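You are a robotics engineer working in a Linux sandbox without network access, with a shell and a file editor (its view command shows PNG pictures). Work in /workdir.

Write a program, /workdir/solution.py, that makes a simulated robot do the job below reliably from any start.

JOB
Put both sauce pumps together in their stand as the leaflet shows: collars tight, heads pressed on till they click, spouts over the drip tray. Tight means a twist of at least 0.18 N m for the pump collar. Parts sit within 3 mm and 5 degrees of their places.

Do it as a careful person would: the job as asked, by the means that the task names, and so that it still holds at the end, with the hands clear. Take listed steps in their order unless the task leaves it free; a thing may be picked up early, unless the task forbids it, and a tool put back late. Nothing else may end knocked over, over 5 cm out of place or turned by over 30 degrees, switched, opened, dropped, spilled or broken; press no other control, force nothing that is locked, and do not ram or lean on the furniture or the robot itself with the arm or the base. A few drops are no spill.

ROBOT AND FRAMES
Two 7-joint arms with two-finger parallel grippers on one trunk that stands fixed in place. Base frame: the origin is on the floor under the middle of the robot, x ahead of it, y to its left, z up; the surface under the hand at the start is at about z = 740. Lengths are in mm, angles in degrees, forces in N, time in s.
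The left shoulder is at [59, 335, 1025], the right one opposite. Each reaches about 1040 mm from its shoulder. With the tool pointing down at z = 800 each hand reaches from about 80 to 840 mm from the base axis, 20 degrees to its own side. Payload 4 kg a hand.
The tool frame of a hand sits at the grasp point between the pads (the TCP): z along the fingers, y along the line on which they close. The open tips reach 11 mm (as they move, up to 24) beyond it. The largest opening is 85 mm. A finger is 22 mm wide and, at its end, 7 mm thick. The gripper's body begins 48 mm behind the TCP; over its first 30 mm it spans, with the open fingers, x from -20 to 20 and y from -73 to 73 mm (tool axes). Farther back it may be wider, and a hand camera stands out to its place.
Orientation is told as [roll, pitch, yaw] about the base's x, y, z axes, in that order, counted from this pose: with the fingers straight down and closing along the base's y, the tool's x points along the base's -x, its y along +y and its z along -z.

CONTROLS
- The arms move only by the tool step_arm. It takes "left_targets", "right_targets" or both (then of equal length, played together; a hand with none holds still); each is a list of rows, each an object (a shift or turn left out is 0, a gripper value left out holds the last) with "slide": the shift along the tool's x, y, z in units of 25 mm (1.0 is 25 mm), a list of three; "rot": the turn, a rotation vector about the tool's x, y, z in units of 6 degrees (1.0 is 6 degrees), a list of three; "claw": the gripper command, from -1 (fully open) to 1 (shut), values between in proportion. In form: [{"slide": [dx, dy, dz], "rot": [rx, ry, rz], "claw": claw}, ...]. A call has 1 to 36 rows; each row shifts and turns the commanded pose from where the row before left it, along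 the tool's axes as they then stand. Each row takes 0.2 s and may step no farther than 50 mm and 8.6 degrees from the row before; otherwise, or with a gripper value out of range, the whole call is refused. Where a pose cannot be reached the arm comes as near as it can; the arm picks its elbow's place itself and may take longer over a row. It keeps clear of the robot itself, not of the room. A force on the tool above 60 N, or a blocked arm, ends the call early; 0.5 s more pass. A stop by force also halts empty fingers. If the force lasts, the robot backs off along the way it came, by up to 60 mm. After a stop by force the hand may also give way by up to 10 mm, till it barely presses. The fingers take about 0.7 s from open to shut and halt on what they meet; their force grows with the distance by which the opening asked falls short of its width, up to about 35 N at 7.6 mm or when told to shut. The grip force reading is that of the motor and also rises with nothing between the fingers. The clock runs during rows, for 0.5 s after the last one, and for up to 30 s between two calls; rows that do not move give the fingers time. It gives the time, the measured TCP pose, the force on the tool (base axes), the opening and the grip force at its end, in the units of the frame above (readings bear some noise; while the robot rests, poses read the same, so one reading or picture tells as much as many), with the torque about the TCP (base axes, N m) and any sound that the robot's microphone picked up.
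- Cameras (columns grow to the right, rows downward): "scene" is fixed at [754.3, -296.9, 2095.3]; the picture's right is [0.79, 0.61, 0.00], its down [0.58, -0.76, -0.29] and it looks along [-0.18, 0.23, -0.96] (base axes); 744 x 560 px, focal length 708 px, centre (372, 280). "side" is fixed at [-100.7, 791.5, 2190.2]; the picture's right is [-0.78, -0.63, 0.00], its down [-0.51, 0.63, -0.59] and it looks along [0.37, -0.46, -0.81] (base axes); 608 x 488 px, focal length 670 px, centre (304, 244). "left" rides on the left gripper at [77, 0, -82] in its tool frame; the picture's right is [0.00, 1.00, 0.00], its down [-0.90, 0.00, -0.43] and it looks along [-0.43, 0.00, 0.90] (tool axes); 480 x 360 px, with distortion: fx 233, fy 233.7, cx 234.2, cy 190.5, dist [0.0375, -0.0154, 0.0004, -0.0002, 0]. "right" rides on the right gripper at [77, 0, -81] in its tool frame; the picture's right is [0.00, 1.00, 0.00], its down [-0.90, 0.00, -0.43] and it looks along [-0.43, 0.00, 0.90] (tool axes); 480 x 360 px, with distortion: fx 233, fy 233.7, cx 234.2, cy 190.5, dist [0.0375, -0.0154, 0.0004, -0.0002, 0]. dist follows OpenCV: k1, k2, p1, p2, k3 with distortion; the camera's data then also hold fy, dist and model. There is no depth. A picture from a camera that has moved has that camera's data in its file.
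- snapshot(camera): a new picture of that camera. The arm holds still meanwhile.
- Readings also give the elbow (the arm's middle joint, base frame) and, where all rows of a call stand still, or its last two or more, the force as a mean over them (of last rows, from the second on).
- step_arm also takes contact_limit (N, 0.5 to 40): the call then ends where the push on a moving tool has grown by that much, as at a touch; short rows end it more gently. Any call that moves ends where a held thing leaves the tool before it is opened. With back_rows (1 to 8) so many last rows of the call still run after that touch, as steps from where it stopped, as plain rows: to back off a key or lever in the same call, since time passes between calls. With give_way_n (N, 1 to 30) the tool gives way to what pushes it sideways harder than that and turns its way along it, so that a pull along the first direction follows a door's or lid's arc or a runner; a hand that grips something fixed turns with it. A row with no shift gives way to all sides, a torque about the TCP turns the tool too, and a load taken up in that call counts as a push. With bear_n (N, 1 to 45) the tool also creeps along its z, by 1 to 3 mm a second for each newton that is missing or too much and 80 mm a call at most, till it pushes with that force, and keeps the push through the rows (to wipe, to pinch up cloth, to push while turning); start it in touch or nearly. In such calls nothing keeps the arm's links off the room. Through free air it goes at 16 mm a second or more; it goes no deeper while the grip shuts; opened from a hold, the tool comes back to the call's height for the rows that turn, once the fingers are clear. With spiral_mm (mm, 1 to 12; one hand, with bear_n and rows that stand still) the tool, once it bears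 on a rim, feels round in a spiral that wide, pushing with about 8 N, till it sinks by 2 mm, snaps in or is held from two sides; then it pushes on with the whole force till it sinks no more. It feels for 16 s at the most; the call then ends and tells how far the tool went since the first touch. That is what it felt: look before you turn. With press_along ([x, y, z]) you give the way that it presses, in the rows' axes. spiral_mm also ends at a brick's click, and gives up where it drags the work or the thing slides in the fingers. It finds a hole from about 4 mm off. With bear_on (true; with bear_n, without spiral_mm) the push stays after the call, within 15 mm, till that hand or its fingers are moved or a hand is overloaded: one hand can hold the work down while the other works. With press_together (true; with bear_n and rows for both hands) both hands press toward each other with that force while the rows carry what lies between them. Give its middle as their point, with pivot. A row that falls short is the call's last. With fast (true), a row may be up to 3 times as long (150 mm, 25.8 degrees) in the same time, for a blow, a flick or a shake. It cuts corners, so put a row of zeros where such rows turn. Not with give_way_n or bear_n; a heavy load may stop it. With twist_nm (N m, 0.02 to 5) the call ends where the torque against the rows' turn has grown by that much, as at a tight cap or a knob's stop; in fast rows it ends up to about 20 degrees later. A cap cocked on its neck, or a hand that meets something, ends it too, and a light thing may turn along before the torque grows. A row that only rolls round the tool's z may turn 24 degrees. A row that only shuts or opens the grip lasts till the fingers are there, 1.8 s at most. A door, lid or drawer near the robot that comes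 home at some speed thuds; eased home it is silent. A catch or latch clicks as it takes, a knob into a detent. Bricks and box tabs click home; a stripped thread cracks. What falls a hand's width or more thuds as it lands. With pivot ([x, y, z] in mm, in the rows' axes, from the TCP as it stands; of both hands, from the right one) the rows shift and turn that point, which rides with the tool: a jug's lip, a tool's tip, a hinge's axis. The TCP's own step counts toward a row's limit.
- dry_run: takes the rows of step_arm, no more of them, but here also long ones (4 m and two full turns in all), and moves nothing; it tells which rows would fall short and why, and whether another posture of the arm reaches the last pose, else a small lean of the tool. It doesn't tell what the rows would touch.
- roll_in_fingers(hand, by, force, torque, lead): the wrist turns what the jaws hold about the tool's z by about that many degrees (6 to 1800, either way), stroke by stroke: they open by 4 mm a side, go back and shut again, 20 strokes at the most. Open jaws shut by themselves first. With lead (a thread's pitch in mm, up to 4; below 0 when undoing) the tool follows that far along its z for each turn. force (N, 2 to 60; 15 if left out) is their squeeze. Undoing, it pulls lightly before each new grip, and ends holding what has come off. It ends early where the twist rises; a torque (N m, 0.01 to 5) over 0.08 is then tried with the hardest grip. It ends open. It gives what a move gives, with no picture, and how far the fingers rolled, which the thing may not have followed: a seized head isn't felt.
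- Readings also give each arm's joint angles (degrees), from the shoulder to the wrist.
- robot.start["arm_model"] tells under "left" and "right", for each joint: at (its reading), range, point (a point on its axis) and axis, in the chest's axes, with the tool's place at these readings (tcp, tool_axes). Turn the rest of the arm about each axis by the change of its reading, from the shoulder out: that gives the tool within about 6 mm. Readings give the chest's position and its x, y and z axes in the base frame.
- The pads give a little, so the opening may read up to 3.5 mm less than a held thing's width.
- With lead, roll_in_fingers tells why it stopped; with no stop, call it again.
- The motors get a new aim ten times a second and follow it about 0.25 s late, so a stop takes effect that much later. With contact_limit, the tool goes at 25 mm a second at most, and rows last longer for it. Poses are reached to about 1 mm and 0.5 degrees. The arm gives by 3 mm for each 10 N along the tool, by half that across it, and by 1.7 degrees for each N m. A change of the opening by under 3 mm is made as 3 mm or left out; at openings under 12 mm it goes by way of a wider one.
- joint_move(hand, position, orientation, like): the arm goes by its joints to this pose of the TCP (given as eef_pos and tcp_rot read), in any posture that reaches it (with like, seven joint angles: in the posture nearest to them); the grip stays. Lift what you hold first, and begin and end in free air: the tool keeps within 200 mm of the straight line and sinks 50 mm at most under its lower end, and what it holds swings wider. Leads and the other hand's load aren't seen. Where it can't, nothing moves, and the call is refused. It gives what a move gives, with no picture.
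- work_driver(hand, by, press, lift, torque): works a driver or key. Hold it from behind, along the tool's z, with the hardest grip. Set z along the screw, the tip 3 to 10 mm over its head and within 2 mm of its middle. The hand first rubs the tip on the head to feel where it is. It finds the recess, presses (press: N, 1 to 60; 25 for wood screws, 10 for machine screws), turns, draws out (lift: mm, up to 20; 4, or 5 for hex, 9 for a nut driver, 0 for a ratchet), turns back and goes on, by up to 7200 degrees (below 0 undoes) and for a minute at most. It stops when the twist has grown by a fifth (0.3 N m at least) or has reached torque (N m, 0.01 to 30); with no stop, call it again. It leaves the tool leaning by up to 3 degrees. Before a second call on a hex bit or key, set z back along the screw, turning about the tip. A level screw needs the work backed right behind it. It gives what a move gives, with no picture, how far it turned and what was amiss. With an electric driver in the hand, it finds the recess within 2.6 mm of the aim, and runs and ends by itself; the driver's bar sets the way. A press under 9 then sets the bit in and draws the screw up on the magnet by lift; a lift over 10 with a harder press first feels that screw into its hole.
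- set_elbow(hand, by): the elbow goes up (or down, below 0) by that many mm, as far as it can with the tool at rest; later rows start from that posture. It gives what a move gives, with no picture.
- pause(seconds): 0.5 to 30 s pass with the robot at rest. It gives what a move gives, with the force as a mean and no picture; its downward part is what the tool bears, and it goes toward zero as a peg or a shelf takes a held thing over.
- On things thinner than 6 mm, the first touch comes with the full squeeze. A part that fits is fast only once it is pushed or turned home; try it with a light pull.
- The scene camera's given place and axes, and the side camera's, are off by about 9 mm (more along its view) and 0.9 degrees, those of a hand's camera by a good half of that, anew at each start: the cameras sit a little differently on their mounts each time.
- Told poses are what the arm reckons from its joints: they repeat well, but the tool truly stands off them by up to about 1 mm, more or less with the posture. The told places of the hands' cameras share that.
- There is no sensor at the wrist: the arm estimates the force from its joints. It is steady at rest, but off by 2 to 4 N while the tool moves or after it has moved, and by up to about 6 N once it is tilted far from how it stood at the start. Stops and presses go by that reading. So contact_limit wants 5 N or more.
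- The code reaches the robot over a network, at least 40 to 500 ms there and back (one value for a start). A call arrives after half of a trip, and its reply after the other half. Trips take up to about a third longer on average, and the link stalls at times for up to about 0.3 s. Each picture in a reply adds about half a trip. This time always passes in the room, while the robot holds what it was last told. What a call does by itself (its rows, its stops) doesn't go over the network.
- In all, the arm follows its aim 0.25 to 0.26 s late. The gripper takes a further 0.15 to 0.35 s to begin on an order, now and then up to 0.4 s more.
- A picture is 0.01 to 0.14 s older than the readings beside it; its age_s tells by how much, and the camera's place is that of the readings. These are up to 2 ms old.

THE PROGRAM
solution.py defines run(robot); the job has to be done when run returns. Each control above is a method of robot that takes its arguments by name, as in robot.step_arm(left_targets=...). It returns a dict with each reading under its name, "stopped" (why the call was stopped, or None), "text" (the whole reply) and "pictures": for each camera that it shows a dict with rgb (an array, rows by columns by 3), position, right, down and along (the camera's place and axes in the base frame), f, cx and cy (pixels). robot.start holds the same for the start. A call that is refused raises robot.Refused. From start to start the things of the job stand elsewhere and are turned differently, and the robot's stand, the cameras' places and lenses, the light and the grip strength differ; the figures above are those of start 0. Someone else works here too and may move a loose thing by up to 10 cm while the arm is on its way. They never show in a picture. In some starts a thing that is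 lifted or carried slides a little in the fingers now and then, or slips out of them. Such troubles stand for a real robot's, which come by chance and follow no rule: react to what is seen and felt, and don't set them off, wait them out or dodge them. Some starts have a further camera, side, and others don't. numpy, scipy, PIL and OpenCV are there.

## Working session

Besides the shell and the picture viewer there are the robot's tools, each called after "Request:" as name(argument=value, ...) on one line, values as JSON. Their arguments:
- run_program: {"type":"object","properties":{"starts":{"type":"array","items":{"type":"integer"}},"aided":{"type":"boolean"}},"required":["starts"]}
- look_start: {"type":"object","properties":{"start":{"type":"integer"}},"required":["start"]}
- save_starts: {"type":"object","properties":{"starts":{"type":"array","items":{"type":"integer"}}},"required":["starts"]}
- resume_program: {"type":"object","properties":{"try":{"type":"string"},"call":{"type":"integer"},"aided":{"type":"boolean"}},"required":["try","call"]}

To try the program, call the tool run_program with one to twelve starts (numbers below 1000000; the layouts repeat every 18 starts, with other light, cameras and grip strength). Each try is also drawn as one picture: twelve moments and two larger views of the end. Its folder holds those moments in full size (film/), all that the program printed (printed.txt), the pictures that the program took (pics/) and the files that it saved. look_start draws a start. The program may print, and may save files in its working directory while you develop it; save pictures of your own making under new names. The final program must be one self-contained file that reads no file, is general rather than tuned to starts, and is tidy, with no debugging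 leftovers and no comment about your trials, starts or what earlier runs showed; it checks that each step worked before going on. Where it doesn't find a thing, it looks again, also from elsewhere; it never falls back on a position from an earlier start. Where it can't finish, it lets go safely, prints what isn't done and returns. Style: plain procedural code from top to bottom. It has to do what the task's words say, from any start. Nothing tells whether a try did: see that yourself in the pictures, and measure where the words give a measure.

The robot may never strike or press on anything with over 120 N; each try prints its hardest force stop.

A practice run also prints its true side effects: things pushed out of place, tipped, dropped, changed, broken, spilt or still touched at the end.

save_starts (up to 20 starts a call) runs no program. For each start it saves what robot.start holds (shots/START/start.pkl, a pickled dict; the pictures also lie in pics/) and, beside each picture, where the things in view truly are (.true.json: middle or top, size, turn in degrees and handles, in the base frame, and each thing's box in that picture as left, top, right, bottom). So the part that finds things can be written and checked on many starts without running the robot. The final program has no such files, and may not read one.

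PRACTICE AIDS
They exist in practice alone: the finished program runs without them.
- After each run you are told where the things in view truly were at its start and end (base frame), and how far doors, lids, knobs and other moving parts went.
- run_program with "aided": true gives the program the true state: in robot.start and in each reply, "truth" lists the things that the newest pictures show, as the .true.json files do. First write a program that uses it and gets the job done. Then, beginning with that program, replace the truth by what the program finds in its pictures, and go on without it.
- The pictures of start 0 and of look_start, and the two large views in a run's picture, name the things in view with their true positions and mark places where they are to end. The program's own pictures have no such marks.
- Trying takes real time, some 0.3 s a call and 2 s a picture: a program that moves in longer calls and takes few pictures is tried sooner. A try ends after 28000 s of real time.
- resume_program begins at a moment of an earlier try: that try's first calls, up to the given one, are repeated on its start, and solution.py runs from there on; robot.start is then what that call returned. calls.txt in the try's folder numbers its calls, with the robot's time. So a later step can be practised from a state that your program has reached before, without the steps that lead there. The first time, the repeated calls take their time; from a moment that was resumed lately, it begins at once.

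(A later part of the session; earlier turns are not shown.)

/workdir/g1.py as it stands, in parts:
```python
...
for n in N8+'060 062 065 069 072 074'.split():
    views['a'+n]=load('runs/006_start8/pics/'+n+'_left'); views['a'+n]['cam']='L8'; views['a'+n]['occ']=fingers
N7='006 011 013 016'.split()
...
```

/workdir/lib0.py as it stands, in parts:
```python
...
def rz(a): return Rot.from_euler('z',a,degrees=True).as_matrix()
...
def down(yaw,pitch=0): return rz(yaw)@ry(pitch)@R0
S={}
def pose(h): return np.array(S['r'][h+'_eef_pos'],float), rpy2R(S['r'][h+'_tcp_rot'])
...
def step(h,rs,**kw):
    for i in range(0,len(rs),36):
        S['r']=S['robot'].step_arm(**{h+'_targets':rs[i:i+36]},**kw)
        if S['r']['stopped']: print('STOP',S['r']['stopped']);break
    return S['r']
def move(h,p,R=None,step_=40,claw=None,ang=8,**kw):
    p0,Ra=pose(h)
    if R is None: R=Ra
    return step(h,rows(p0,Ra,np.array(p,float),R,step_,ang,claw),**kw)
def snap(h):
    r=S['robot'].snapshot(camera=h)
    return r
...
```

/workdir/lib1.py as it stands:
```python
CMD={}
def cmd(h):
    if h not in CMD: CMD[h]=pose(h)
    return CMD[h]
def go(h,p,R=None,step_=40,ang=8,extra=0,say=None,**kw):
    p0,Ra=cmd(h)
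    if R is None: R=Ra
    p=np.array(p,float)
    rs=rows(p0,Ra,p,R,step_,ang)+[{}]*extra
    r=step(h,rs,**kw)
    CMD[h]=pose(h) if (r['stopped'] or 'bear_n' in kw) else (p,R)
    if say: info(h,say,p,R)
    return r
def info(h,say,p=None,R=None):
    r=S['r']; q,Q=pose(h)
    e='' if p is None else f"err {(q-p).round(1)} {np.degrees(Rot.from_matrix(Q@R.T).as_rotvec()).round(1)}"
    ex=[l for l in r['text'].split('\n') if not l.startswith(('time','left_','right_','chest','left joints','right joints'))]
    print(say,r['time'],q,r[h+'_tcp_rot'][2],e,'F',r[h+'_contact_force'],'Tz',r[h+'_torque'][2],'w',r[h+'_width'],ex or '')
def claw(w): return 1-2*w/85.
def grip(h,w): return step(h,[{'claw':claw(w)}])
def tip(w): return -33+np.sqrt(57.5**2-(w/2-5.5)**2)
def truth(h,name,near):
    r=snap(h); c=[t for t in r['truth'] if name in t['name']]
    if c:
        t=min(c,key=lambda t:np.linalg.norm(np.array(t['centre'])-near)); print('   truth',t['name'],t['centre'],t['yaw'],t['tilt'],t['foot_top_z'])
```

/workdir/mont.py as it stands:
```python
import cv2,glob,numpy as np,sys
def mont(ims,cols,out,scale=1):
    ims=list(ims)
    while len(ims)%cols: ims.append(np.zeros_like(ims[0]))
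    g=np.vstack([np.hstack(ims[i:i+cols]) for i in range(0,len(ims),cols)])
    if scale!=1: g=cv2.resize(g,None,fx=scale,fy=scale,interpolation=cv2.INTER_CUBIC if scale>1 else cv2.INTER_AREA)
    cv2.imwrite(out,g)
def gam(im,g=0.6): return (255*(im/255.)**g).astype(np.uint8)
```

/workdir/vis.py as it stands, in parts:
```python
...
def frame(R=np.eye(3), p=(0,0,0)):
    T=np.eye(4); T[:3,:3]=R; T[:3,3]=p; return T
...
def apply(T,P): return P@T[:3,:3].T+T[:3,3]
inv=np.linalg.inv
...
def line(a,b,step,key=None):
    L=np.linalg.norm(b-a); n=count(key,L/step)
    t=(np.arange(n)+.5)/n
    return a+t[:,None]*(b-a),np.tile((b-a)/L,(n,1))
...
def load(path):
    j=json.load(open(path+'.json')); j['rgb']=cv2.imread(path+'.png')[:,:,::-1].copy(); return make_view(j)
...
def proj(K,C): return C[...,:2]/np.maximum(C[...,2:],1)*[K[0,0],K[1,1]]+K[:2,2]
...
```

Request:
run_program(starts=[8], aided=true)

```text
start 8: the program crashed; ended at 182 s after 96 calls; force stops 0; side effects: none; picture: runs/007_start8/film.png
truly, at the start (base frame, mm): pump stand middle [472.0, -53.0, 762.0], turned -143.0 degrees; strawberry jar middle [555.0, 250.0, 789.0], turned -90.0 degrees; jar lid middle [555.0, 145.0, 762.0], turned -90.0 degrees; pump barrel middle [311.0, 178.0, 796.0], turned -7.0 degrees; valve ball middle [451.0, 338.0, 747.0], turned -82.0 degrees; pump plunger middle [481.0, 240.0, 801.0], turned -156.0 degrees; chocolate jar middle [592.0, -343.0, 789.0], turned 37.0 degrees; jar lid middle [555.0, -245.0, 762.0], turned -90.0 degrees; pump barrel middle [461.0, -416.0, 786.0], turned -24.0 degrees; valve ball middle [401.0, -291.0, 757.0], turned 179.0 degrees; pump plunger middle [421.0, -361.0, 801.0], turned 72.0 degrees; drip tray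 middle [301.0, -348.0, 759.0], turned 26.0 degrees; pump collar middle [417.0, 113.0, 763.0], turned 141.0 degrees; pump head middle [394.0, 227.0, 763.0], turned -61.0 degrees; pump collar middle [380.0, -230.0, 763.0], turned -90.0 degrees; pump head middle [577.0, -441.0, 753.0], turned 118.0 degrees
truly, at the end (base frame, mm): pump stand middle [472.0, -53.0, 762.0], turned -143.0 degrees; strawberry jar middle [533.0, -55.0, 787.0], turned 37.0 degrees; jar lid middle [533.0, -55.0, 832.0], turned 37.0 degrees; pump barrel middle [533.0, -55.0, 806.0], turned -10.0 degrees; valve ball middle [533.0, -55.0, 770.0], turned -80.0 degrees; pump plunger middle [533.0, -54.0, 842.0], turned -178.0 degrees; chocolate jar middle [592.0, -343.0, 789.0], turned 37.0 degrees; jar lid middle [555.0, -245.0, 762.0], turned -90.0 degrees; pump barrel middle [461.0, -416.0, 786.0], turned -24.0 degrees; valve ball middle [401.0, -291.0, 757.0], turned 179.0 degrees; pump plunger middle [421.0, -361.0, 801.0], turned 72.0 degrees; drip tray middle [301.0, -348.0, 759.0], turned 26.0 degrees; pump collar middle [421.0, 173.0, 763.0], turned 129.0 degrees; pump head middle [394.0, 227.0, 763.0], turned -61.0 degrees; pump collar middle [380.0, -230.0, 763.0], turned -90.0 degrees; pump head middle [577.0, -441.0, 753.0], turned 118.0 degrees
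r [-0.6  0.5  1.1] [0.  0.1 0.1] F [0.5, -0.4, -0.4] Tz 0.05 w 10.9 
   truth pump plunger [534.0, -55.0, 908.0] -157.0 0 [857.0, 959.0]
STOP stopped in row 15 (left hand): the force on the tool changed by as much as was asked; the commanded pose now lies on the row's line, as far along as the tool got
in 117.5 [532.8 -54.  889.3] 127.1 err [-0.6  0.6  6.3] [0.  0.1 0.1] F [-0.4, 1.2, 0.9] Tz 0.14 w 10.9 ["stopped in row 15 (left hand): the force on the tool changed by as much as was asked; the commanded pose now lies on the row's line, as far along as the tool got"]
   foot at 792.8 want 789.5
   truth pump plunger [534.0, -56.0, 842.0] -157.0 0 [791.0, 893.0]
pre 126.5 [417.4 113.2 821.6] 127.2 err [0.4 0.2 0.2] [0.  0.1 0.2] F [0.2, -0.7, -0.5] Tz -0.05 w 60.8 
at 128.2 [417.1 113.3 781.4] 127.2 err [0.1 0.3 0. ] [0.1 0.2 0.2] F [-1.3, 1.8, -0.6] Tz 0.06 w 60.8 
grip collar 129.9 [416.9 113.3 781.4] 127.2  F [-1.2, 2.0, -0.5] Tz 0.06 w 0.0 
over 136.1 [533.1 -54.4 930. ] 126.8 err [-0.3  0.2  0.6] [-0.1  0.  -0.2] F [1.3, 1.7, 1.3] Tz -0.02 w 0.0 
   truth pump collar [380.0, -230.0, 763.0] -90.0 0 [750.0, 777.0]
STOP stopped in row 5 (left hand): the force on the tool changed by as much as was asked; the commanded pose now lies on the row's line, as far along as the tool got
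in 138.1 [533.1 -54.5 917.1] 126.8 err [-0.3  0.1 56.7] [-0.1  0.1 -0.2] F [0.4, -1.0, 1.3] Tz -0.03 w 0.0 ["stopped in row 5 (left hand): the force on the tool changed by as much as was asked; the commanded pose now lies on the row's line, as far along as the tool got"]
   foot at 885.7285272003716 want 832
roll 179.9 [534.4 -54.1 917.1] 166.9  F [-0.7, -0.5, 1.6] Tz -0.02 w 0.0 ['fingers rolled: 189.0', 'strokes: 4', 'stopped: the grip shut on nothing']
   truth pump collar [380.0, -230.0, 763.0] -90.0 0 [750.0, 777.0]
roll 182.4 [534.4 -54.2 917.2] 166.9  F [-0.4, -0.3, 1.0] Tz 0.01 w 0.0 ['fingers rolled: 0.0', 'strokes: 0', 'stopped: the jaws are shut, and hold nothing']
Traceback (most recent call last):
  File "solution.py", line 99, in run
    S['r']=robot.roll_in_fingers(hand=h,by=900,force=15,torque=0.25,lead=3); info(h,'roll'); CMD.pop(h)
                                                                                             ~~~~~~~^^^
KeyError: 'left'
```

```bash
cd /workdir; head -c 5200 runs/007*/printed.txt
```

```text
axis [533.42224861 -54.62053011   0.        ] 127.0
pre 5.9 [555.3 249.8 862.6] 0.0 err [ 0.3 -0.2 -0.7] [0.1 0.  0. ] F [0.6, 0.2, 1.5] Tz 0.12 w 80.3 
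at 7.7 [555.2 249.7 822.9] 0.0 err [ 0.2 -0.3 -0.4] [0. 0. 0.] F [0.5, 0.0, 0.5] Tz 0.03 w 80.3 
grip jar 10.1 [555.  249.7 823.1] 0.0  F [0.4, -0.1, 0.7] Tz 0.01 w 54.1 
over 18.6 [534.  -55.5 864.3] 127.2 err [ 0.6 -0.9 -0. ] [-0.1 -0.1  0.2] F [-0.5, 1.0, -1.9] Tz 0.02 w 54.1 
   truth strawberry jar [533.0, -55.0, 830.0] 37.0 0 [791.0, 869.0]
STOP stopped in row 10 (left hand): the force on the tool changed by as much as was asked; the commanded pose now lies on the row's line, as far along as the tool got
in 21.7 [533.4 -55.1 821.2] 127.2 err [-0.  -0.5  2.9] [-0.1 -0.1  0.2] F [1.2, -0.6, -0.1] Tz 0.02 w 54.1 ["stopped in row 10 (left hand): the force on the tool changed by as much as was asked; the commanded pose now lies on the row's line, as far along as the tool got"]
   foot at 747.8708334961066 want 748
   truth strawberry jar [533.0, -55.0, 787.0] 37.0 0 [748.0, 826.0]
pre 32.9 [555.6 144.7 823.1] -0.1 err [ 0.6 -0.3 -0.9] [ 0.   0.  -0.1] F [-0.6, -0.9, 0.4] Tz -0.05 w 49.9 
at 34.7 [555.8 144.9 783.1] -0.1 err [ 0.8 -0.1 -0.9] [ 0.   0.  -0.1] F [-0.1, 2.0, 0.1] Tz 0.07 w 49.9 
grip lid 36.5 [556.  145.1 783.6] -0.1  F [-0.4, 2.0, 0.6] Tz 0.1 w 32.0 
over 45.1 [534.2 -55.2 866.7] 126.8 err [ 0.8 -0.6  0.7] [-0.  -0.1 -0.2] F [-0.1, -0.4, -0.4] Tz 0.1 w 32.0 
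   truth jar lid [534.0, -55.0, 844.0] 40.0 0 [831.0, 856.0]
STOP stopped in row 3 (left hand): the force on the tool changed by as much as was asked; the commanded pose now lies on the row's line, as far along as the tool got
in 46.8 [535.  -55.2 860.5] 126.8 err [ 1.6 -0.6  9.5] [ 0.1 -0.1 -0.2] F [-0.9, -0.3, 1.6] Tz 0.02 w 32.0 ["stopped in row 3 (left hand): the force on the tool changed by as much as was asked; the commanded pose now lies on the row's line, as far along as the tool got"]
   foot at 826.4668238995897 want 820
   truth jar lid [533.0, -54.0, 832.0] 37.0 0 [820.0, 844.0]
pre 57.1 [310.3 178.1 901.2] 126.8 err [-0.7  0.1  1.4] [ 0.1 -0.  -0.2] F [-1.0, 0.4, 0.6] Tz -0.07 w 45.2 
at 58.9 [309.6 178.1 861.1] 126.8 err [-1.4  0.1  1.3] [ 0.1 -0.1 -0.2] F [-1.0, -0.7, 1.0] Tz 0.04 w 45.2 
grip barrel 60.9 [309.3 178.3 860.7] 127.2  F [-1.2, 0.6, 0.0] Tz 0.04 w 29.6 
over 67.0 [532.4 -54.4 961.2] 127.2 err [-1.   0.2  1.4] [-0.1 -0.2  0.2] F [-0.9, -0.1, 1.5] Tz 0.07 w 29.6 
   truth pump barrel [533.0, -55.0, 897.0] -7.0 1 [850.0, 944.0]
in 71.8 [532.4 -54.1 870.1] 127.2 err [-1.   0.5  4.3] [-0.1 -0.1  0.2] F [-1.3, 1.9, 5.4] Tz -0.09 w 29.6 
   foot at 760.3087154573873 want 759
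   truth pump barrel [533.0, -55.0, 806.0] -7.0 0 [760.0, 853.0]
pre 82.3 [449.5 338.7 810.2] 127.1 err [-1.5  0.7  1.7] [0.1 0.3 0.1] F [-1.2, -0.4, 0.4] Tz 0.05 w 35.6 
at 84.0 [448.8 338.5 770.2] 127.2 err [-2.2  0.5  1.7] [0.2 0.3 0.2] F [-0.2, -0.9, 0.4] Tz -0.01 w 35.6 
grip ball 85.5 [449.2 338.3 770.6] 127.2  F [0.1, -0.6, 0.1] Tz 0.08 w 14.0 
over 93.5 [532.1 -54.1 888.1] 127.2 err [-1.3  0.5  1.6] [0.1 0.2 0.2] F [0.7, -0.7, 0.3] Tz 0.1 w 14.0 
   truth valve ball [533.0, -55.0, 865.0] -82.0 2 [857.0, 872.0]
in 94.8 [531.9 -54.4 879. ] 127.2 err [-1.5  0.2  1.5] [0.2 0.3 0.2] F [-0.8, 0.3, 0.0] Tz 0.09 w 14.0 
   foot at 850.5195685472004 want 849
   truth valve ball [533.0, -55.0, 770.0] -74.0 70 [758.0, 781.0]
pre 103.8 [479.1 240.  887.6] 127.2 err [-1.9  0.   1.1] [0.  0.3 0.2] F [-0.4, 0.1, 0.1] Tz -0.01 w 35.1 
at 105.6 [478.9 241.  847.9] 127.2 err [-2.1  1.   1.4] [0.1 0.2 0.2] F [0.1, 1.3, 1.1] Tz 0.0 w 35.1 
grip plunger 107.1 [479.  240.9 848.2] 127.2  F [0.1, 1.4, 1.4] Tz -0.01 w 10.9 
over 113.3 [532.8 -54.1 955.6] 127.1 err [-0.6  0.5  1.1] [0.  0.1 0.1] F [0.5, -0.4, -0.4] Tz 0.05 w 10.9 
   truth pump plunger [534.0, -55.0, 908.0] -157.0 0 [857.0, 959.0]
STOP stopped in row 15 (left hand): the force on the tool changed by as much as was asked; the commanded pose now lies on the row's line, as far along as the tool got
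in 117.5 [532.8 -54.  889.3] 127.1 err [-0.6  0.6  6.3] [0.  0.1 0.1] F [-0.4, 1.2, 0.9] Tz 0.14 w 10.9 ["stopped in row 15 (left hand): the force on the tool changed by as much as was asked; the commanded pose now lies on the row's line, as far along as the tool got"]
   foot at 792.8 want 789.5
   truth pump plunger [534.0, -56.0, 842.0] -157.0 0 [791.0, 893.0]
pre 126.5 [417.4 113.2 821.6] 127.2 err [0.4 0.2 0.2] [0.  0.1 0.2] F [0.2, -0.7, -0.5] Tz -0.05 w 60.8 
at 128.2 [417.1 113.3 781.4] 127.2 err [0.1 0.3 0. ] [0.1 0.2 0.2] F [-1.3, 1.8, -0.6] Tz 0.06 w 60.8 
grip collar 129.9 [416.9 113.3 781.4] 127.2  F [-1.2, 2.0, -0.5] Tz 0.06 w 0.0 
over 136.1 [533.1 -54.4 930. ] 126.8 err [-0.3  0.2  0.6] [-0.1  0.  -0.2] F [1.3, 1.7, 1.3] Tz -0.02 w 0.0 
   truth pump collar [380.0, -230.0, 763.0] -90.0 0 [750.0, 777.0]
STOP stopped in row 5 (left hand): the force on the tool changed by as much as was asked; the commanded pose now lies on the row's line, as far along as the tool got
in 138.1 [533.1 -54.5 917.1] 126.8 err [-0.3  0.1 56.7] [-0.1  0.1 -0.2] F [0.4, -1.0, 1.3] Tz -0.03 w 0.0 ["stopped in row 5 (left hand): the force on the tool changed by as m
```

```bash
cd /workdir; sed -n 72,92p runs/007*/calls.txt | tr '\n' ';'; rm -f v/a.png; python3 -c "
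from mont import *
fs=[f for f in sorted(glob.glob('runs/007_start8/pics/*left.png'))]
print([f[-12:-9] for f in fs])
mont([gam(cv2.imread(f),.7) for f in fs[-8:-2]],3,'v/a.png',.9)
"
```

```text
72 108.2 s step_arm;73 110.0 s step_arm;74 112.2 s step_arm;75 113.3 s step_arm;76 113.5 s snapshot;77 117.5 s step_arm;78 118.8 s step_arm;79 119.9 s step_arm;80 120.0 s snapshot;81 121.4 s step_arm;82 122.9 s step_arm;83 124.8 s step_arm;84 126.5 s step_arm;85 126.6 s snapshot;86 128.2 s step_arm;87 129.9 s step_arm;88 131.0 s step_arm;89 132.8 s step_arm;90 134.8 s step_arm;91 136.1 s step_arm;92 136.3 s snapshot;['000', '006', '015', '020', '026', '035', '040', '046', '055', '060', '066', '075', '080', '086', '094', '099', '105', '113', '117']
```

View /workdir/v/a.png

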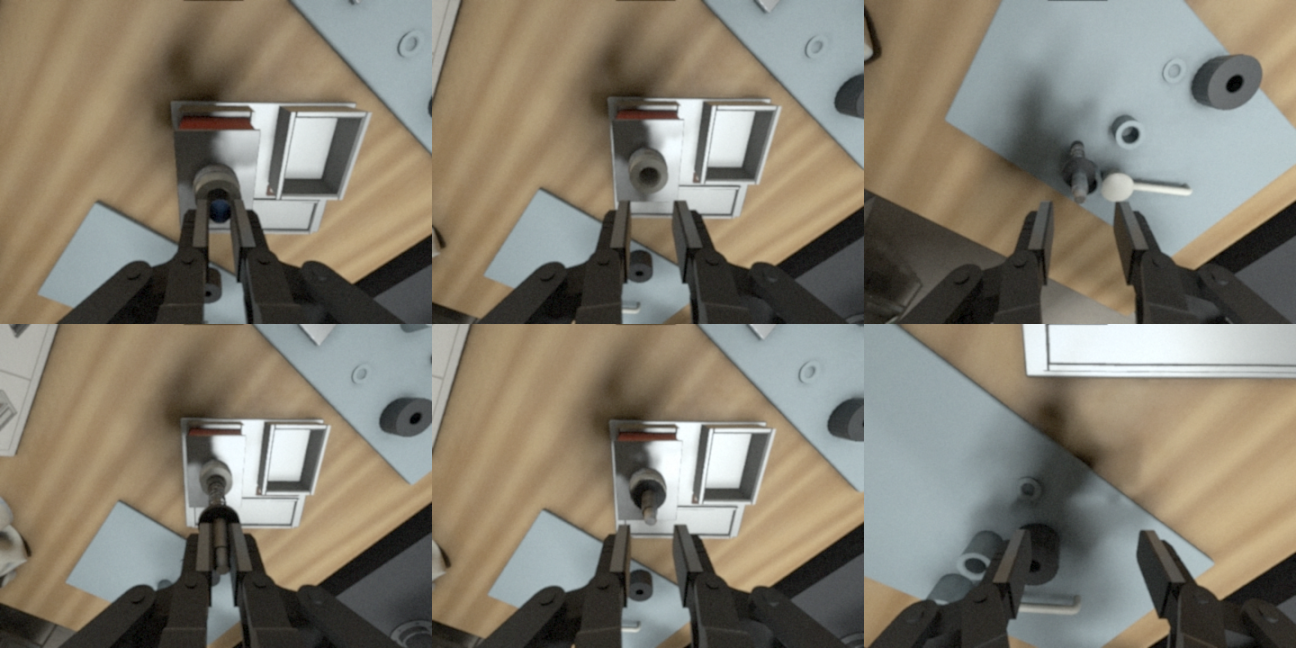

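```bash
cd /workdir
cat > body.py <<'EOF'
def run(robot):
    S['robot']=robot
    S['r']=robot.pause(seconds=.5)
    T={'collar':dict(centre=[421,173,763],foot_top_z=[750,777]),'head':dict(centre=[394,227,763],yaw=-61,foot_top_z=[750,777]),'tray':dict(centre=[301,-348,759],yaw=26,foot_top_z=[750,769])}
    h='left'; sy=-143; gy=127; ax=np.array([533.2,-54.6,0])
    def fine(p,R=None):
        for i in range(2):
            CMD.pop(h,None); go(h,p,R,say='fine')
    def pick(name,w,wo,zt,yaw,c=None):
        c=np.array(T[name]['centre']) if c is None else c
        z=zt+tip(w)
        grip(h,wo); go(h,cmd(h)[0]*[1,1,0]+[0,0,960])
        go(h,[c[0],c[1],960],down(yaw))
        go(h,[c[0],c[1],z+40],say='pre'); fine([c[0],c[1],z+40],down(yaw)); truth(h,name,c)
        go(h,[c[0],c[1],z],step_=10,say='at')
        grip(h,0); info(h,'grip '+name)
        go(h,[c[0],c[1],z+20],step_=10)
        go(h,[c[0],c[1],1000])
        return z-T[name]['foot_top_z'][0]
    def put(name,off,zf,pre,wo,lim=6,over=3):
        go(h,ax+[0,0,1000],down(gy))
        go(h,ax+[0,0,pre+off+6],say='over'); fine(ax+[0,0,pre+off+6],down(gy)); truth(h,name,ax+[0,0,850])
        r=go(h,ax+[0,0,zf+off-over],step_=5,contact_limit=lim,say='in')
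        print('   foot at',pose(h)[0][2]-off,'want',zf)
    off=pick('collar',42,60,759,gy); put('collar',off,832,893,0)
    truth(h,'collar',ax+[0,0,850])
    for i in range(4):
        S['r']=robot.roll_in_fingers(hand=h,by=360,force=15,torque=0.25,lead=3); info(h,'roll'); CMD.pop(h,None)
        truth(h,'collar',ax+[0,0,850]); truth(h,'stand',ax)
        if 'twist' in S['r']['text'] or 'tight' in S['r']['text']: break
    grip(h,60); go(h,cmd(h)[0]+[0,0,60],step_=20); snap(h); go(h,ax+[0,0,1000])
    o=T['head']; c=np.array(o['centre'])+rz(o['yaw'])@[0,36,0]
    gy=(sy+90)%360-180
    off=pick('head',34,50,762,(o['yaw']+90)%360+180,c); put('head',off,878,893,0,lim=8)
    truth(h,'head',ax+[0,0,880])
    for n in (10,18,26,34):
        go(h,cmd(h)[0],extra=5,bear_n=n,say='press'); truth(h,'head',ax+[0,0,880]); truth(h,'plunger',ax+[0,0,880])
        if 'click' in S['r']['text']: break
    grip(h,50); go(h,cmd(h)[0]+[0,0,40],step_=20); truth(h,'head',ax+[0,0,880]); go(h,ax+[0,0,1030])
EOF
cat lib0.py lib1.py body.py > solution.py
```

```text
(no output)
```

Request:
resume_program(try="007_start8", call=85, aided=true)

```text
start 8: the program ran to its end; ended at 203 s after 69 calls; force stops 0; side effects: none; picture: runs/008_start8/film.png
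truly, at the start (base frame, mm): pump stand middle [472.0, -53.0, 762.0], turned -143.0 degrees; strawberry jar middle [555.0, 250.0, 789.0], turned -90.0 degrees; jar lid middle [555.0, 145.0, 762.0], turned -90.0 degrees; pump barrel middle [311.0, 178.0, 796.0], turned -7.0 degrees; valve ball middle [451.0, 338.0, 747.0], turned -82.0 degrees; pump plunger middle [481.0, 240.0, 801.0], turned -156.0 degrees; chocolate jar middle [592.0, -343.0, 789.0], turned 37.0 degrees; jar lid middle [555.0, -245.0, 762.0], turned -90.0 degrees; pump barrel middle [461.0, -416.0, 786.0], turned -24.0 degrees; valve ball middle [401.0, -291.0, 757.0], turned 179.0 degrees; pump plunger middle [421.0, -361.0, 801.0], turned 72.0 degrees; drip tray middle [301.0, -348.0, 759.0], turned 26.0 degrees; pump collar middle [417.0, 113.0, 763.0], turned 141.0 degrees; pump head middle [394.0, 227.0, 763.0], turned -61.0 degrees; pump collar middle [380.0, -230.0, 763.0], turned -90.0 degrees; pump head middle [577.0, -441.0, 753.0], turned 118.0 degrees
truly, at the end (base frame, mm): pump stand middle [472.0, -53.0, 762.0], turned -143.0 degrees; strawberry jar middle [533.0, -55.0, 787.0], turned 37.0 degrees; jar lid middle [534.0, -56.0, 832.0], turned 37.0 degrees; pump barrel middle [534.0, -56.0, 806.0], turned -11.0 degrees; valve ball middle [534.0, -56.0, 770.0], turned -81.0 degrees; pump plunger middle [533.0, -56.0, 842.0], turned -160.0 degrees; chocolate jar middle [592.0, -343.0, 789.0], turned 37.0 degrees; jar lid middle [555.0, -245.0, 762.0], turned -90.0 degrees; pump barrel middle [461.0, -416.0, 786.0], turned -24.0 degrees; valve ball middle [401.0, -291.0, 757.0], turned 179.0 degrees; pump plunger middle [421.0, -361.0, 801.0], turned 72.0 degrees; drip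 tray middle [301.0, -348.0, 759.0], turned 26.0 degrees; pump collar middle [431.0, 180.0, 763.0], turned 133.0 degrees; pump head middle [421.0, 260.0, 761.0], turned -152.0 degrees; pump collar middle [380.0, -230.0, 763.0], turned -90.0 degrees; pump head middle [577.0, -441.0, 753.0], turned 118.0 degrees
0.3] F [-0.8, 0.7, -1.5] Tz 0.01 w 49.9 
fine 174.2 [425.6 244.3 825.7] -151.2 err [ 0.1 -0.2  0.4] [-0.1 -0.2 -0.2] F [-0.6, 0.6, -1.2] Tz -0.05 w 49.9 
   truth pump head [399.0, 228.0, 763.0] -61.0 0 [750.0, 777.0]
at 175.9 [425.3 244.5 785.2] -151.2 err [-0.2  0.  -0.1] [ 0.1  0.3 -0.2] F [0.8, -0.2, 1.8] Tz 0.0 w 49.9 
grip head 177.7 [425.7 244.3 785.8] -151.2  F [0.9, 0.1, 2.1] Tz -0.01 w 33.5 
STOP stopped in row 5 (left hand): the held thing left the tool; the commanded pose is now the measured one
over 184.5 [533.4 -54.9 934.7] 127.0 err [ 0.2 -0.3  0.4] [ 0.2  0.  -0. ] F [0.5, 0.2, 0.7] Tz 0.07 w 0.0 
fine 185.3 [532.7 -53.7 933.9] 127.0 err [-0.5  0.9 -0.4] [-0.2 -0.  -0. ] F [-0.8, 1.6, 0.2] Tz -0.03 w 0.0 
fine 186.2 [533.5 -54.4 933.8] 127.0 err [ 0.3  0.2 -0.5] [-0.1  0.  -0. ] F [-1.0, 1.6, -0.6] Tz 0.02 w 0.0 
   truth pump head [421.0, 260.0, 761.0] -152.0 174 [743.0, 780.0]
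STOP stopped in row 5 (left hand): the force on the tool changed by as much as was asked; the commanded pose now lies on the row's line, as far along as the tool got
in 188.4 [533.3 -55.7 917. ] 126.9 err [ 0.1 -1.1  6.7] [-0.3 -0.1 -0.1] F [0.7, 0.1, 0.4] Tz -0.06 w 0.0 ["stopped in row 5 (left hand): the force on the tool changed by as much as was asked; the commanded pose now lies on the row's line, as far along as the tool got"]
   foot at 881.6617359159869 want 878
   truth pump head [421.0, 260.0, 761.0] -152.0 174 [743.0, 780.0]
press 190.6 [533.6 -55.9 916.9] 126.9 err [ 0.3 -0.2 -0.1] [-0.1  0.1 -0. ] F [0.2, 0.6, 9.1] Tz 0.01 w 0.0 
   truth pump head [421.0, 260.0, 761.0] -152.0 174 [743.0, 780.0]
   truth pump plunger [532.0, -55.0, 842.0] -159.0 0 [791.0, 893.0]
press 193.0 [533.8 -56.  917. ] 126.9 err [ 0.2 -0.1  0.1] [-0.2 -0.1  0. ] F [-2.3, 2.3, 18.7] Tz -0.01 w 0.0 
   truth pump head [421.0, 260.0, 761.0] -152.0 174 [743.0, 780.0]
   truth pump plunger [532.0, -55.0, 842.0] -160.0 0 [791.0, 893.0]
press 195.4 [534.2 -56.2 916.9] 126.8 err [ 0.4 -0.2 -0.1] [-0.2 -0.2 -0.1] F [-3.3, 3.0, 26.5] Tz 0.02 w 0.0 
   truth pump head [421.0, 260.0, 761.0] -152.0 174 [743.0, 780.0]
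   truth pump plunger [533.0, -56.0, 842.0] -160.0 0 [791.0, 893.0]
press 197.8 [534.8 -56.5 916.7] 126.8 err [ 0.6 -0.3 -0.2] [-0.1 -0.2  0. ] F [-5.1, 4.6, 34.7] Tz 0.02 w 0.0 
   truth pump head [421.0, 260.0, 761.0] -152.0 174 [743.0, 780.0]
   truth pump plunger [533.0, -56.0, 842.0] -160.0 0 [791.0, 893.0]
   truth pump head [421.0, 260.0, 761.0] -152.0 174 [743.0, 780.0]
```

```bash
cd /workdir; head -c 2600 runs/008*/printed.txt
```

```text
pre 134.5 [421.4 172.2 821.8] 126.8 err [ 0.4 -0.8  0.4] [-0.  -0.1 -0.2] F [-0.8, -1.4, 0.1] Tz 0.0 w 60.8 
fine 135.4 [420.8 173.6 820.7] 126.8 err [-0.2  0.6 -0.7] [-0.1 -0.1 -0.2] F [0.0, -1.6, 0.6] Tz 0.07 w 60.8 
fine 136.3 [421.  173.3 821.9] 127.3 err [0.  0.3 0.5] [-0.  -0.1  0.3] F [0.5, -0.5, 1.3] Tz 0.02 w 60.8 
   truth pump collar [421.0, 173.0, 763.0] 129.0 0 [750.0, 777.0]
at 138.2 [424.4 173.4 786.5] 127.4 err [3.4 0.4 5.1] [ 0.  -0.5  0.4] F [2.8, 0.8, 11.1] Tz -0.02 w 64.7 
STOP stopped in row 1 (left hand): the held thing left the tool; the commanded pose is now the measured one
grip collar 140.0 [420.7 173.4 783.4] 127.1  F [0.2, 0.9, 0.6] Tz 0.01 w 28.3 ['stopped in row 1 (left hand): the held thing left the tool; the commanded pose is now the measured one']
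STOP stopped in row 2 (left hand): the held thing left the tool; the commanded pose is now the measured one
over 146.1 [533.6 -54.3 931.5] 127.1 err [0.4 0.3 1.1] [ 0.  -0.2  0.1] F [0.5, 0.1, 0.6] Tz 0.0 w 28.3 
fine 147.0 [533.3 -54.3 929.5] 127.1 err [ 0.1  0.3 -0.9] [-0.3  0.1  0.1] F [0.1, -0.5, 0.2] Tz -0.01 w 28.3 
fine 147.8 [532.3 -55.3 930.1] 126.6 err [-0.9 -0.7 -0.3] [ 0.4  0.3 -0.4] F [0.6, 0.4, 0.6] Tz 0.05 w 28.3 
   truth pump collar [380.0, -230.0, 763.0] -90.0 0 [750.0, 777.0]
STOP stopped in row 9 (left hand): the force on the tool changed by as much as was asked; the commanded pose now lies on the row's line, as far along as the tool got
in 150.5 [533.6 -55.6 899.6] 126.6 err [ 0.4 -1.  39.2] [ 0.4  0.3 -0.4] F [0.0, 1.4, 1.8] Tz 0.06 w 28.3 ["stopped in row 9 (left hand): the force on the tool changed by as much as was asked; the commanded pose now lies on the row's line, as far along as the tool got"]
   foot at 868.2285272003716 want 832
   truth pump collar [380.0, -230.0, 763.0] -90.0 0 [750.0, 777.0]
roll 153.0 [532.5 -55.2 899.7] 126.6  F [0.3, 1.4, 0.5] Tz 0.09 w 28.3 ['fingers rolled: 0.0', 'strokes: 0', 'stopped: the jaws are shut, and hold nothing']
   truth pump collar [380.0, -230.0, 763.0] -90.0 0 [750.0, 777.0]
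   truth pump stand [472.0, -53.0, 762.0] -143.0 0 [740.0, 785.0]
roll 155.7 [532.5 -55.2 899.7] 126.6  F [0.2, 1.5, 0.6] Tz 0.1 w 28.3 ['fingers rolled: 0.0', 'strokes: 0', 'stopped: the jaws are shut, and hold nothing']
   truth pump collar [380.0, -230.0, 763.0] -90.0 0 [750.0, 777.0]
   truth pump stand [472.0, -53.0, 762.0] -143.0 0 [740.0, 785.0]
roll 158.4 [532.5 -55.2 899.7] 126.6  F [0.3, 1.4, 0.6] Tz 0.11 w 28.3 ['fingers rolled: 0.0', 'strokes: 0', 'stopped: the jaws are shut, and hold nothing']
   truth pump collar [380.0, -2
```

```bash
cd /workdir
python3 - <<'EOF'
s=open('body.py').read()
s=s.replace("off=pick('collar',42,60,759,gy)","off=pick('collar',42,56,759,70)")
s=s.replace("""        for i in range(2):
            CMD.pop(h,None); go(h,p,R,say='fine')""","        pass")
open('body.py','w').write(s)
s=open('lib1.py').read()
s=s.replace("ex or '')","[e[:110] for e in ex if 'stopped in row' not in e] or '')")
open('lib1.py','w').write(s)
s=open('lib0.py').read()
s=s.replace("print('STOP',S['r']['stopped'])","print('STOP',S['r']['stopped'][:70])")
open('lib0.py','w').write(s)
EOF
cat lib0.py lib1.py body.py > solution.py
```

```text
(no output)
```

Request:
resume_program(try="007_start8", call=85, aided=true)

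```text
start 8: the program ran to its end; ended at 270 s after 58 calls; force stops 0; side effects: none; picture: runs/009_start8/film.png
truly, at the start (base frame, mm): pump stand middle [472.0, -53.0, 762.0], turned -143.0 degrees; strawberry jar middle [555.0, 250.0, 789.0], turned -90.0 degrees; jar lid middle [555.0, 145.0, 762.0], turned -90.0 degrees; pump barrel middle [311.0, 178.0, 796.0], turned -7.0 degrees; valve ball middle [451.0, 338.0, 747.0], turned -82.0 degrees; pump plunger middle [481.0, 240.0, 801.0], turned -156.0 degrees; chocolate jar middle [592.0, -343.0, 789.0], turned 37.0 degrees; jar lid middle [555.0, -245.0, 762.0], turned -90.0 degrees; pump barrel middle [461.0, -416.0, 786.0], turned -24.0 degrees; valve ball middle [401.0, -291.0, 757.0], turned 179.0 degrees; pump plunger middle [421.0, -361.0, 801.0], turned 72.0 degrees; drip tray middle [301.0, -348.0, 759.0], turned 26.0 degrees; pump collar middle [417.0, 113.0, 763.0], turned 141.0 degrees; pump head middle [394.0, 227.0, 763.0], turned -61.0 degrees; pump collar middle [380.0, -230.0, 763.0], turned -90.0 degrees; pump head middle [577.0, -441.0, 753.0], turned 118.0 degrees
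truly, at the end (base frame, mm): pump stand middle [472.0, -53.0, 762.0], turned -143.0 degrees; strawberry jar middle [534.0, -55.0, 787.0], turned 37.0 degrees; jar lid middle [535.0, -55.0, 832.0], turned 37.0 degrees; pump barrel middle [534.0, -55.0, 806.0], turned -8.0 degrees; pump plunger middle [534.0, -56.0, 842.0], turned -154.0 degrees; chocolate jar middle [592.0, -343.0, 789.0], turned 37.0 degrees; jar lid middle [555.0, -245.0, 762.0], turned -90.0 degrees; pump barrel middle [461.0, -416.0, 786.0], turned -24.0 degrees; valve ball middle [401.0, -291.0, 757.0], turned 179.0 degrees; pump plunger middle [421.0, -361.0, 801.0], turned 72.0 degrees; drip tray middle [301.0, -348.0, 759.0], turned 26.0 degrees; pump collar middle [535.0, -55.0, 846.0], turned 177.0 degrees; pump head middle [512.0, -27.0, 897.0], turned -143.0 degrees; pump collar middle [380.0, -230.0, 763.0], turned -90.0 degrees; pump head middle [577.0, -441.0, 753.0], turned 118.0 degrees; pump parts board middle [440.0, -295.0, 759.0], turned -90.0 degrees
h pump stand [472.0, -53.0, 762.0] -143.0 0 [740.0, 785.0]
roll 216.6 [532.  -54.6 866.2] 126.7  F [0.1, 0.8, 0.2] Tz 0.0 w 61.9 ['fingers rolled: 360.0', 'strokes: 4']
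   truth pump collar [533.0, -55.0, 846.0] -173.0 0 [833.0, 860.0]
   truth pump stand [472.0, -53.0, 762.0] -143.0 0 [740.0, 785.0]
roll 230.1 [532.7 -54.2 866.2] 111.9  F [-1.4, 2.2, -0.3] Tz 0.05 w 62.9 ['fingers rolled: 2.0', 'strokes: 2', 'stopped: the twist at the wrist rose to the torque asked for']
   truth pump collar [533.0, -55.0, 846.0] 177.0 0 [833.0, 860.0]
   truth pump stand [472.0, -53.0, 762.0] -143.0 0 [740.0, 785.0]
pre 241.8 [426.6 244.7 824.6] -151.1 err [ 1.1  0.2 -0.7] [-0.  -0.1 -0.1] F [-0.1, 1.1, -0.6] Tz 0.02 w 49.7 
   truth pump head [394.0, 227.0, 763.0] -61.0 0 [750.0, 777.0]
at 243.5 [427.  244.4 784.5] -151.1 err [ 1.5 -0.1 -0.8] [ 0.  -0.2 -0.1] F [-1.0, 1.7, 1.2] Tz -0.02 w 49.7 
grip head 245.0 [426.6 244.3 785. ] -151.1  F [-0.6, 1.0, 1.2] Tz -0.03 w 33.5 
over 253.3 [533.6 -55.1 934. ] 127.1 err [ 0.4 -0.5 -0.3] [-0.3 -0.1  0.1] F [0.4, -0.2, -0.2] Tz -0.01 w 33.5 
   truth pump head [512.0, -26.0, 912.0] -143.0 0 [898.0, 926.0]
STOP stopped in row 5 (left hand): the force on the tool changed by as much
in 255.2 [533.3 -55.6 921.9] 127.1 err [ 0.1 -1.  11.6] [-0.4 -0.   0.1] F [-0.5, 1.1, -1.7] Tz -0.11 w 33.5 
   foot at 886.5617359159869 want 878
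   truth pump head [511.0, -26.0, 900.0] -143.0 0 [887.0, 914.0]
press 257.4 [534.  -55.9 921.5] 127.0 err [ 0.7 -0.3 -0.4] [ 0.3 -0.2 -0.1] F [-3.1, 3.0, 9.8] Tz -0.05 w 33.5 
   truth pump head [512.0, -27.0, 900.0] -143.0 0 [886.0, 914.0]
   truth pump plunger [533.0, -56.0, 842.0] -154.0 0 [791.0, 893.0]
press 259.8 [534.5 -56.3 916.6] 127.0 err [ 0.5 -0.4 -4.9] [-0.2 -0.3  0. ] F [-3.7, 2.8, 16.7] Tz 0.13 w 33.5 ['heard: snap']
   truth pump head [512.0, -27.0, 895.0] -143.0 0 [882.0, 909.0]
   truth pump plunger [534.0, -56.0, 842.0] -154.0 0 [791.0, 893.0]
press 262.2 [534.8 -56.6 916.5] 127.0 err [ 0.3 -0.3 -0.1] [-0.2 -0.2 -0. ] F [-6.0, 5.1, 26.3] Tz 0.15 w 33.5 
   truth pump head [513.0, -27.0, 896.0] -143.0 1 [881.0, 910.0]
   truth pump plunger [534.0, -56.0, 842.0] -154.0 0 [791.0, 893.0]
press 264.7 [534.7 -56.9 916.5] 127.0 err [-0.1 -0.3  0. ] [-0.2 -0.4  0. ] F [-7.2, 5.8, 33.4] Tz 0.15 w 33.3 
   truth pump head [513.0, -27.0, 896.0] -143.0 2 [881.0, 912.0]
   truth pump plunger [534.0, -56.0, 842.0] -154.0 0 [791.0, 893.0]
   truth pump head [512.0, -27.0, 897.0] -143.0 2 [882.0, 911.0]
```

```bash
cd /workdir; head -c 1800 runs/009*/printed.txt
```

```text
pre 134.6 [420.7 172.5 820.5] 69.9 err [-0.3 -0.5 -0.9] [ 0.2 -0.1 -0.1] F [-0.3, -1.3, -0.2] Tz 0.01 w 56.7 
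   truth pump collar [421.0, 173.0, 763.0] 129.0 0 [750.0, 777.0]
at 136.3 [420.4 173.1 780.7] 69.9 err [-0.6  0.1 -0.7] [ 0.2 -0.2 -0.1] F [0.8, 0.7, 1.3] Tz 0.03 w 56.7 
grip collar 138.1 [421.2 173.1 781.4] 69.9  F [0.1, -0.2, 0.8] Tz 0.06 w 42.1 
over 144.2 [531.8 -55.5 931.1] 126.7 err [-1.4 -0.9  0.7] [ 0.  -0.4 -0.3] F [0.1, 1.1, 0.0] Tz 0.06 w 42.1 
   truth pump collar [531.0, -55.0, 913.0] -174.0 0 [899.0, 927.0]
STOP stopped in row 14 (left hand): the force on the tool changed by as muc
in 148.0 [532.5 -55.1 870.5] 126.7 err [-0.7 -0.5 10.1] [ 0.  -0.2 -0.3] F [-0.5, 0.4, 1.6] Tz 0.1 w 42.1 
   foot at 839.1285272003715 want 832
   truth pump collar [532.0, -55.0, 852.0] -174.0 0 [839.0, 866.0]
roll 181.4 [532.3 -55.2 868.7] 126.7  F [-1.0, -0.4, 0.3] Tz 0.04 w 61.9 ['fingers rolled: 360.0', 'strokes: 4']
   truth pump collar [533.0, -55.0, 849.0] -173.0 0 [836.0, 863.0]
   truth pump stand [472.0, -53.0, 762.0] -143.0 0 [740.0, 785.0]
roll 216.6 [532.  -54.6 866.2] 126.7  F [0.1, 0.8, 0.2] Tz 0.0 w 61.9 ['fingers rolled: 360.0', 'strokes: 4']
   truth pump collar [533.0, -55.0, 846.0] -173.0 0 [833.0, 860.0]
   truth pump stand [472.0, -53.0, 762.0] -143.0 0 [740.0, 785.0]
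roll 230.1 [532.7 -54.2 866.2] 111.9  F [-1.4, 2.2, -0.3] Tz 0.05 w 62.9 ['fingers rolled: 2.0', 'strokes: 2', 'stopped: the twist at the wrist rose to the torque asked for']
   truth pump collar [533.0, -55.0, 846.0] 177.0 0 [833.0, 860.0]
   truth pump stand [472.0, -53.0, 762.0] -143.0 0 [740.0, 785.0]
pre 241.8 [426.6 244.7 824.6] -151.1 err [ 1.1  0.2 -0.7] [-0.  -0.1 -0.1] F [-0.1, 1.1, -0.6] Tz 0.02 w 49.7 
   truth pump head [394.0, 227.0, 763.0] -61.0 0 [750.0, 777.0]
at 2
```

```bash
cd /workdir
grep -n roll runs/009*/calls.txt; cat > body.py <<'EOF'
def run(robot):
    S['robot']=robot
    S['r']=robot.pause(seconds=.5)
    h='left'
    print({k:v for k,v in S['r'].items() if 'left' in k and 'joint' in k})
    CMD.pop(h,None); go(h,cmd(h)[0],down(150),extra=1); print(S['r']['left_torque'])
    grip(h,0); S['r']=robot.pause(seconds=.5); print(S['r']['left_torque'],S['r']['left_width'])
    for i in range(22):
        r=step(h,[{'rot':[0,0,(1.5 if i<12 else 4)/6]},{},{}])
        t=robot.snapshot(camera='left')['truth']
        print(r['left_tcp_rot'][2],r['left_torque'][2],[(o['name'][-6:],o['yaw']) for o in t if abs(o['centre'][1]+50)<20 and o['name'][-3:] in('lar','and','lid')],[l for l in r['text'].split('\n') if 'heard' in l] or '')
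EOF
cat lib0.py lib1.py body.py > solution.py
```

```text
101:101 181.4 s roll_in_fingers
104:104 216.6 s roll_in_fingers
107:107 230.1 s roll_in_fingers
```

Request:
resume_program(try="009_start8", call=107, aided=true)

```text
start 8: the program ran to its end; ended at 271 s after 48 calls; force stops 0; side effects: pump collar0 is still touched; picture: runs/010_start8/film.png
truly, at the start (base frame, mm): pump stand middle [472.0, -53.0, 762.0], turned -143.0 degrees; strawberry jar middle [555.0, 250.0, 789.0], turned -90.0 degrees; jar lid middle [555.0, 145.0, 762.0], turned -90.0 degrees; pump barrel middle [311.0, 178.0, 796.0], turned -7.0 degrees; valve ball middle [451.0, 338.0, 747.0], turned -82.0 degrees; pump plunger middle [481.0, 240.0, 801.0], turned -156.0 degrees; chocolate jar middle [592.0, -343.0, 789.0], turned 37.0 degrees; jar lid middle [555.0, -245.0, 762.0], turned -90.0 degrees; pump barrel middle [461.0, -416.0, 786.0], turned -24.0 degrees; valve ball middle [401.0, -291.0, 757.0], turned 179.0 degrees; pump plunger middle [421.0, -361.0, 801.0], turned 72.0 degrees; drip tray middle [301.0, -348.0, 759.0], turned 26.0 degrees; pump collar middle [417.0, 113.0, 763.0], turned 141.0 degrees; pump head middle [394.0, 227.0, 763.0], turned -61.0 degrees; pump collar middle [380.0, -230.0, 763.0], turned -90.0 degrees; pump head middle [577.0, -441.0, 753.0], turned 118.0 degrees
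truly, at the end (base frame, mm): pump stand middle [472.0, -53.0, 762.0], turned -143.0 degrees; strawberry jar middle [533.0, -55.0, 787.0], turned 35.0 degrees; jar lid middle [533.0, -55.0, 832.0], turned 34.0 degrees; pump barrel middle [532.0, -55.0, 806.0], turned -12.0 degrees; pump plunger middle [532.0, -55.0, 842.0], turned -161.0 degrees; chocolate jar middle [592.0, -343.0, 789.0], turned 37.0 degrees; jar lid middle [555.0, -245.0, 762.0], turned -90.0 degrees; pump barrel middle [461.0, -416.0, 786.0], turned -24.0 degrees; valve ball middle [401.0, -291.0, 757.0], turned 179.0 degrees; pump plunger middle [421.0, -361.0, 801.0], turned 72.0 degrees; drip tray middle [301.0, -348.0, 759.0], turned 26.0 degrees; pump collar middle [533.0, -55.0, 846.0], turned 164.0 degrees; pump head middle [394.0, 227.0, 763.0], turned -61.0 degrees; pump collar middle [380.0, -230.0, 763.0], turned -90.0 degrees; pump head middle [577.0, -441.0, 753.0], turned 118.0 degrees; pump parts board middle [440.0, -295.0, 759.0], turned -90.0 degrees
{'left_joint angles': [34.9, 49.5, -8.4, 64.2, 6.6, 66.2, 25.1]}
[-0.17, 0.0, 0.02]
[-0.13, -0.03, -0.02] 42.1
148.2 0.05 [(' stand', -143.0), ('ar lid', 36.0), ('collar', 176.0)] 
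147.0 0.15 [(' stand', -143.0), ('ar lid', 35.0), ('collar', 174.0)] 
146.1 0.3 [(' stand', -143.0), ('ar lid', 34.0), ('collar', 173.0)] 
144.9 0.54 [(' stand', -143.0), ('ar lid', 34.0), ('collar', 172.0)] 
143.1 0.55 [(' stand', -143.0), ('ar lid', 34.0), ('collar', 172.0)] 
141.8 0.53 [(' stand', -143.0), ('ar lid', 34.0), ('collar', 171.0)] 
140.3 0.53 [(' stand', -143.0), ('ar lid', 34.0), ('collar', 170.0)] 
138.7 0.45 [(' stand', -143.0), ('ar lid', 34.0), ('collar', 170.0)] 
137.2 0.53 [(' stand', -143.0), ('ar lid', 34.0), ('collar', 170.0)] 
135.8 0.5 [(' stand', -143.0), ('ar lid', 34.0), ('collar', 169.0)] 
134.0 0.44 [(' stand', -143.0), ('ar lid', 34.0), ('collar', 169.0)] 
132.7 0.44 [(' stand', -143.0), ('ar lid', 34.0), ('collar', 169.0)] 
128.3 0.33 [(' stand', -143.0), ('ar lid', 34.0), ('collar', 169.0)] 
124.9 0.48 [(' stand', -143.0), ('ar lid', 34.0), ('collar', 169.0)] 
121.4 1.0 [(' stand', -143.0), ('ar lid', 33.0), ('collar', 168.0)] 
117.1 0.95 [(' stand', -143.0), ('ar lid', 33.0), ('collar', 165.0)] 
112.9 0.78 [(' stand', -143.0), ('ar lid', 33.0), ('collar', 165.0)] 
109.1 0.82 [(' stand', -143.0), ('ar lid', 33.0), ('collar', 165.0)] 
104.9 0.52 [(' stand', -143.0), ('ar lid', 34.0), ('collar', 164.0)] 
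100.9 0.57 [(' stand', -143.0), ('ar lid', 34.0), ('collar', 164.0)] 
96.6 0.33 [(' stand', -143.0), ('ar lid', 34.0), ('collar', 164.0)] 
92.2 0.21 [(' stand', -143.0), ('ar lid', 34.0), ('collar', 164.0)]
```

```bash
cd /workdir
df -h /workdir | tail -1; rm -f v/a.png; cat > g4.py <<'EOF'
from geo import *
def ortho(v,T,xs,ys):
    a,b=np.meshgrid(xs,ys); G=np.dstack([a,b,0*a])
    uv=proj(v['K'],apply(inv(v['T'])@T,G)).astype(np.float32)
    return gam(cv2.remap(v['rgb'][:,:,::-1],uv,None,cv2.INTER_CUBIC),.55)
ims=[]
T=frame(np.array([X,Z,-Y]).T,[480,150,1000])
xs=np.arange(-105,105,.5); ys=np.arange(185,-35,-.5)
for n in '080 083 088 092'.split():
    im=ortho(load('runs/006_start8/pics/'+n+'_right'),T,xs,ys)
    for x in range(-100,101,20): cv2.line(im,((x+105)*2,0),((x+105)*2,440),(0,200,0),1) if x==0 else cv2.line(im,((x+105)*2,420),((x+105)*2,440),(0,255,0))
    for y in range(-20,181,20): cv2.line(im,(0,(185-y)*2),(12,(185-y)*2),(0,255,0)); cv2.putText(im,str(y),(14,(185-y)*2+4),0,.4,(0,255,0))
    ims.append(im)
mont(ims,4,'v/a.png',1.15)
EOF
python3 g4.py
```

```text
/dev/vda        252G  1.6G   80G   2% /
```

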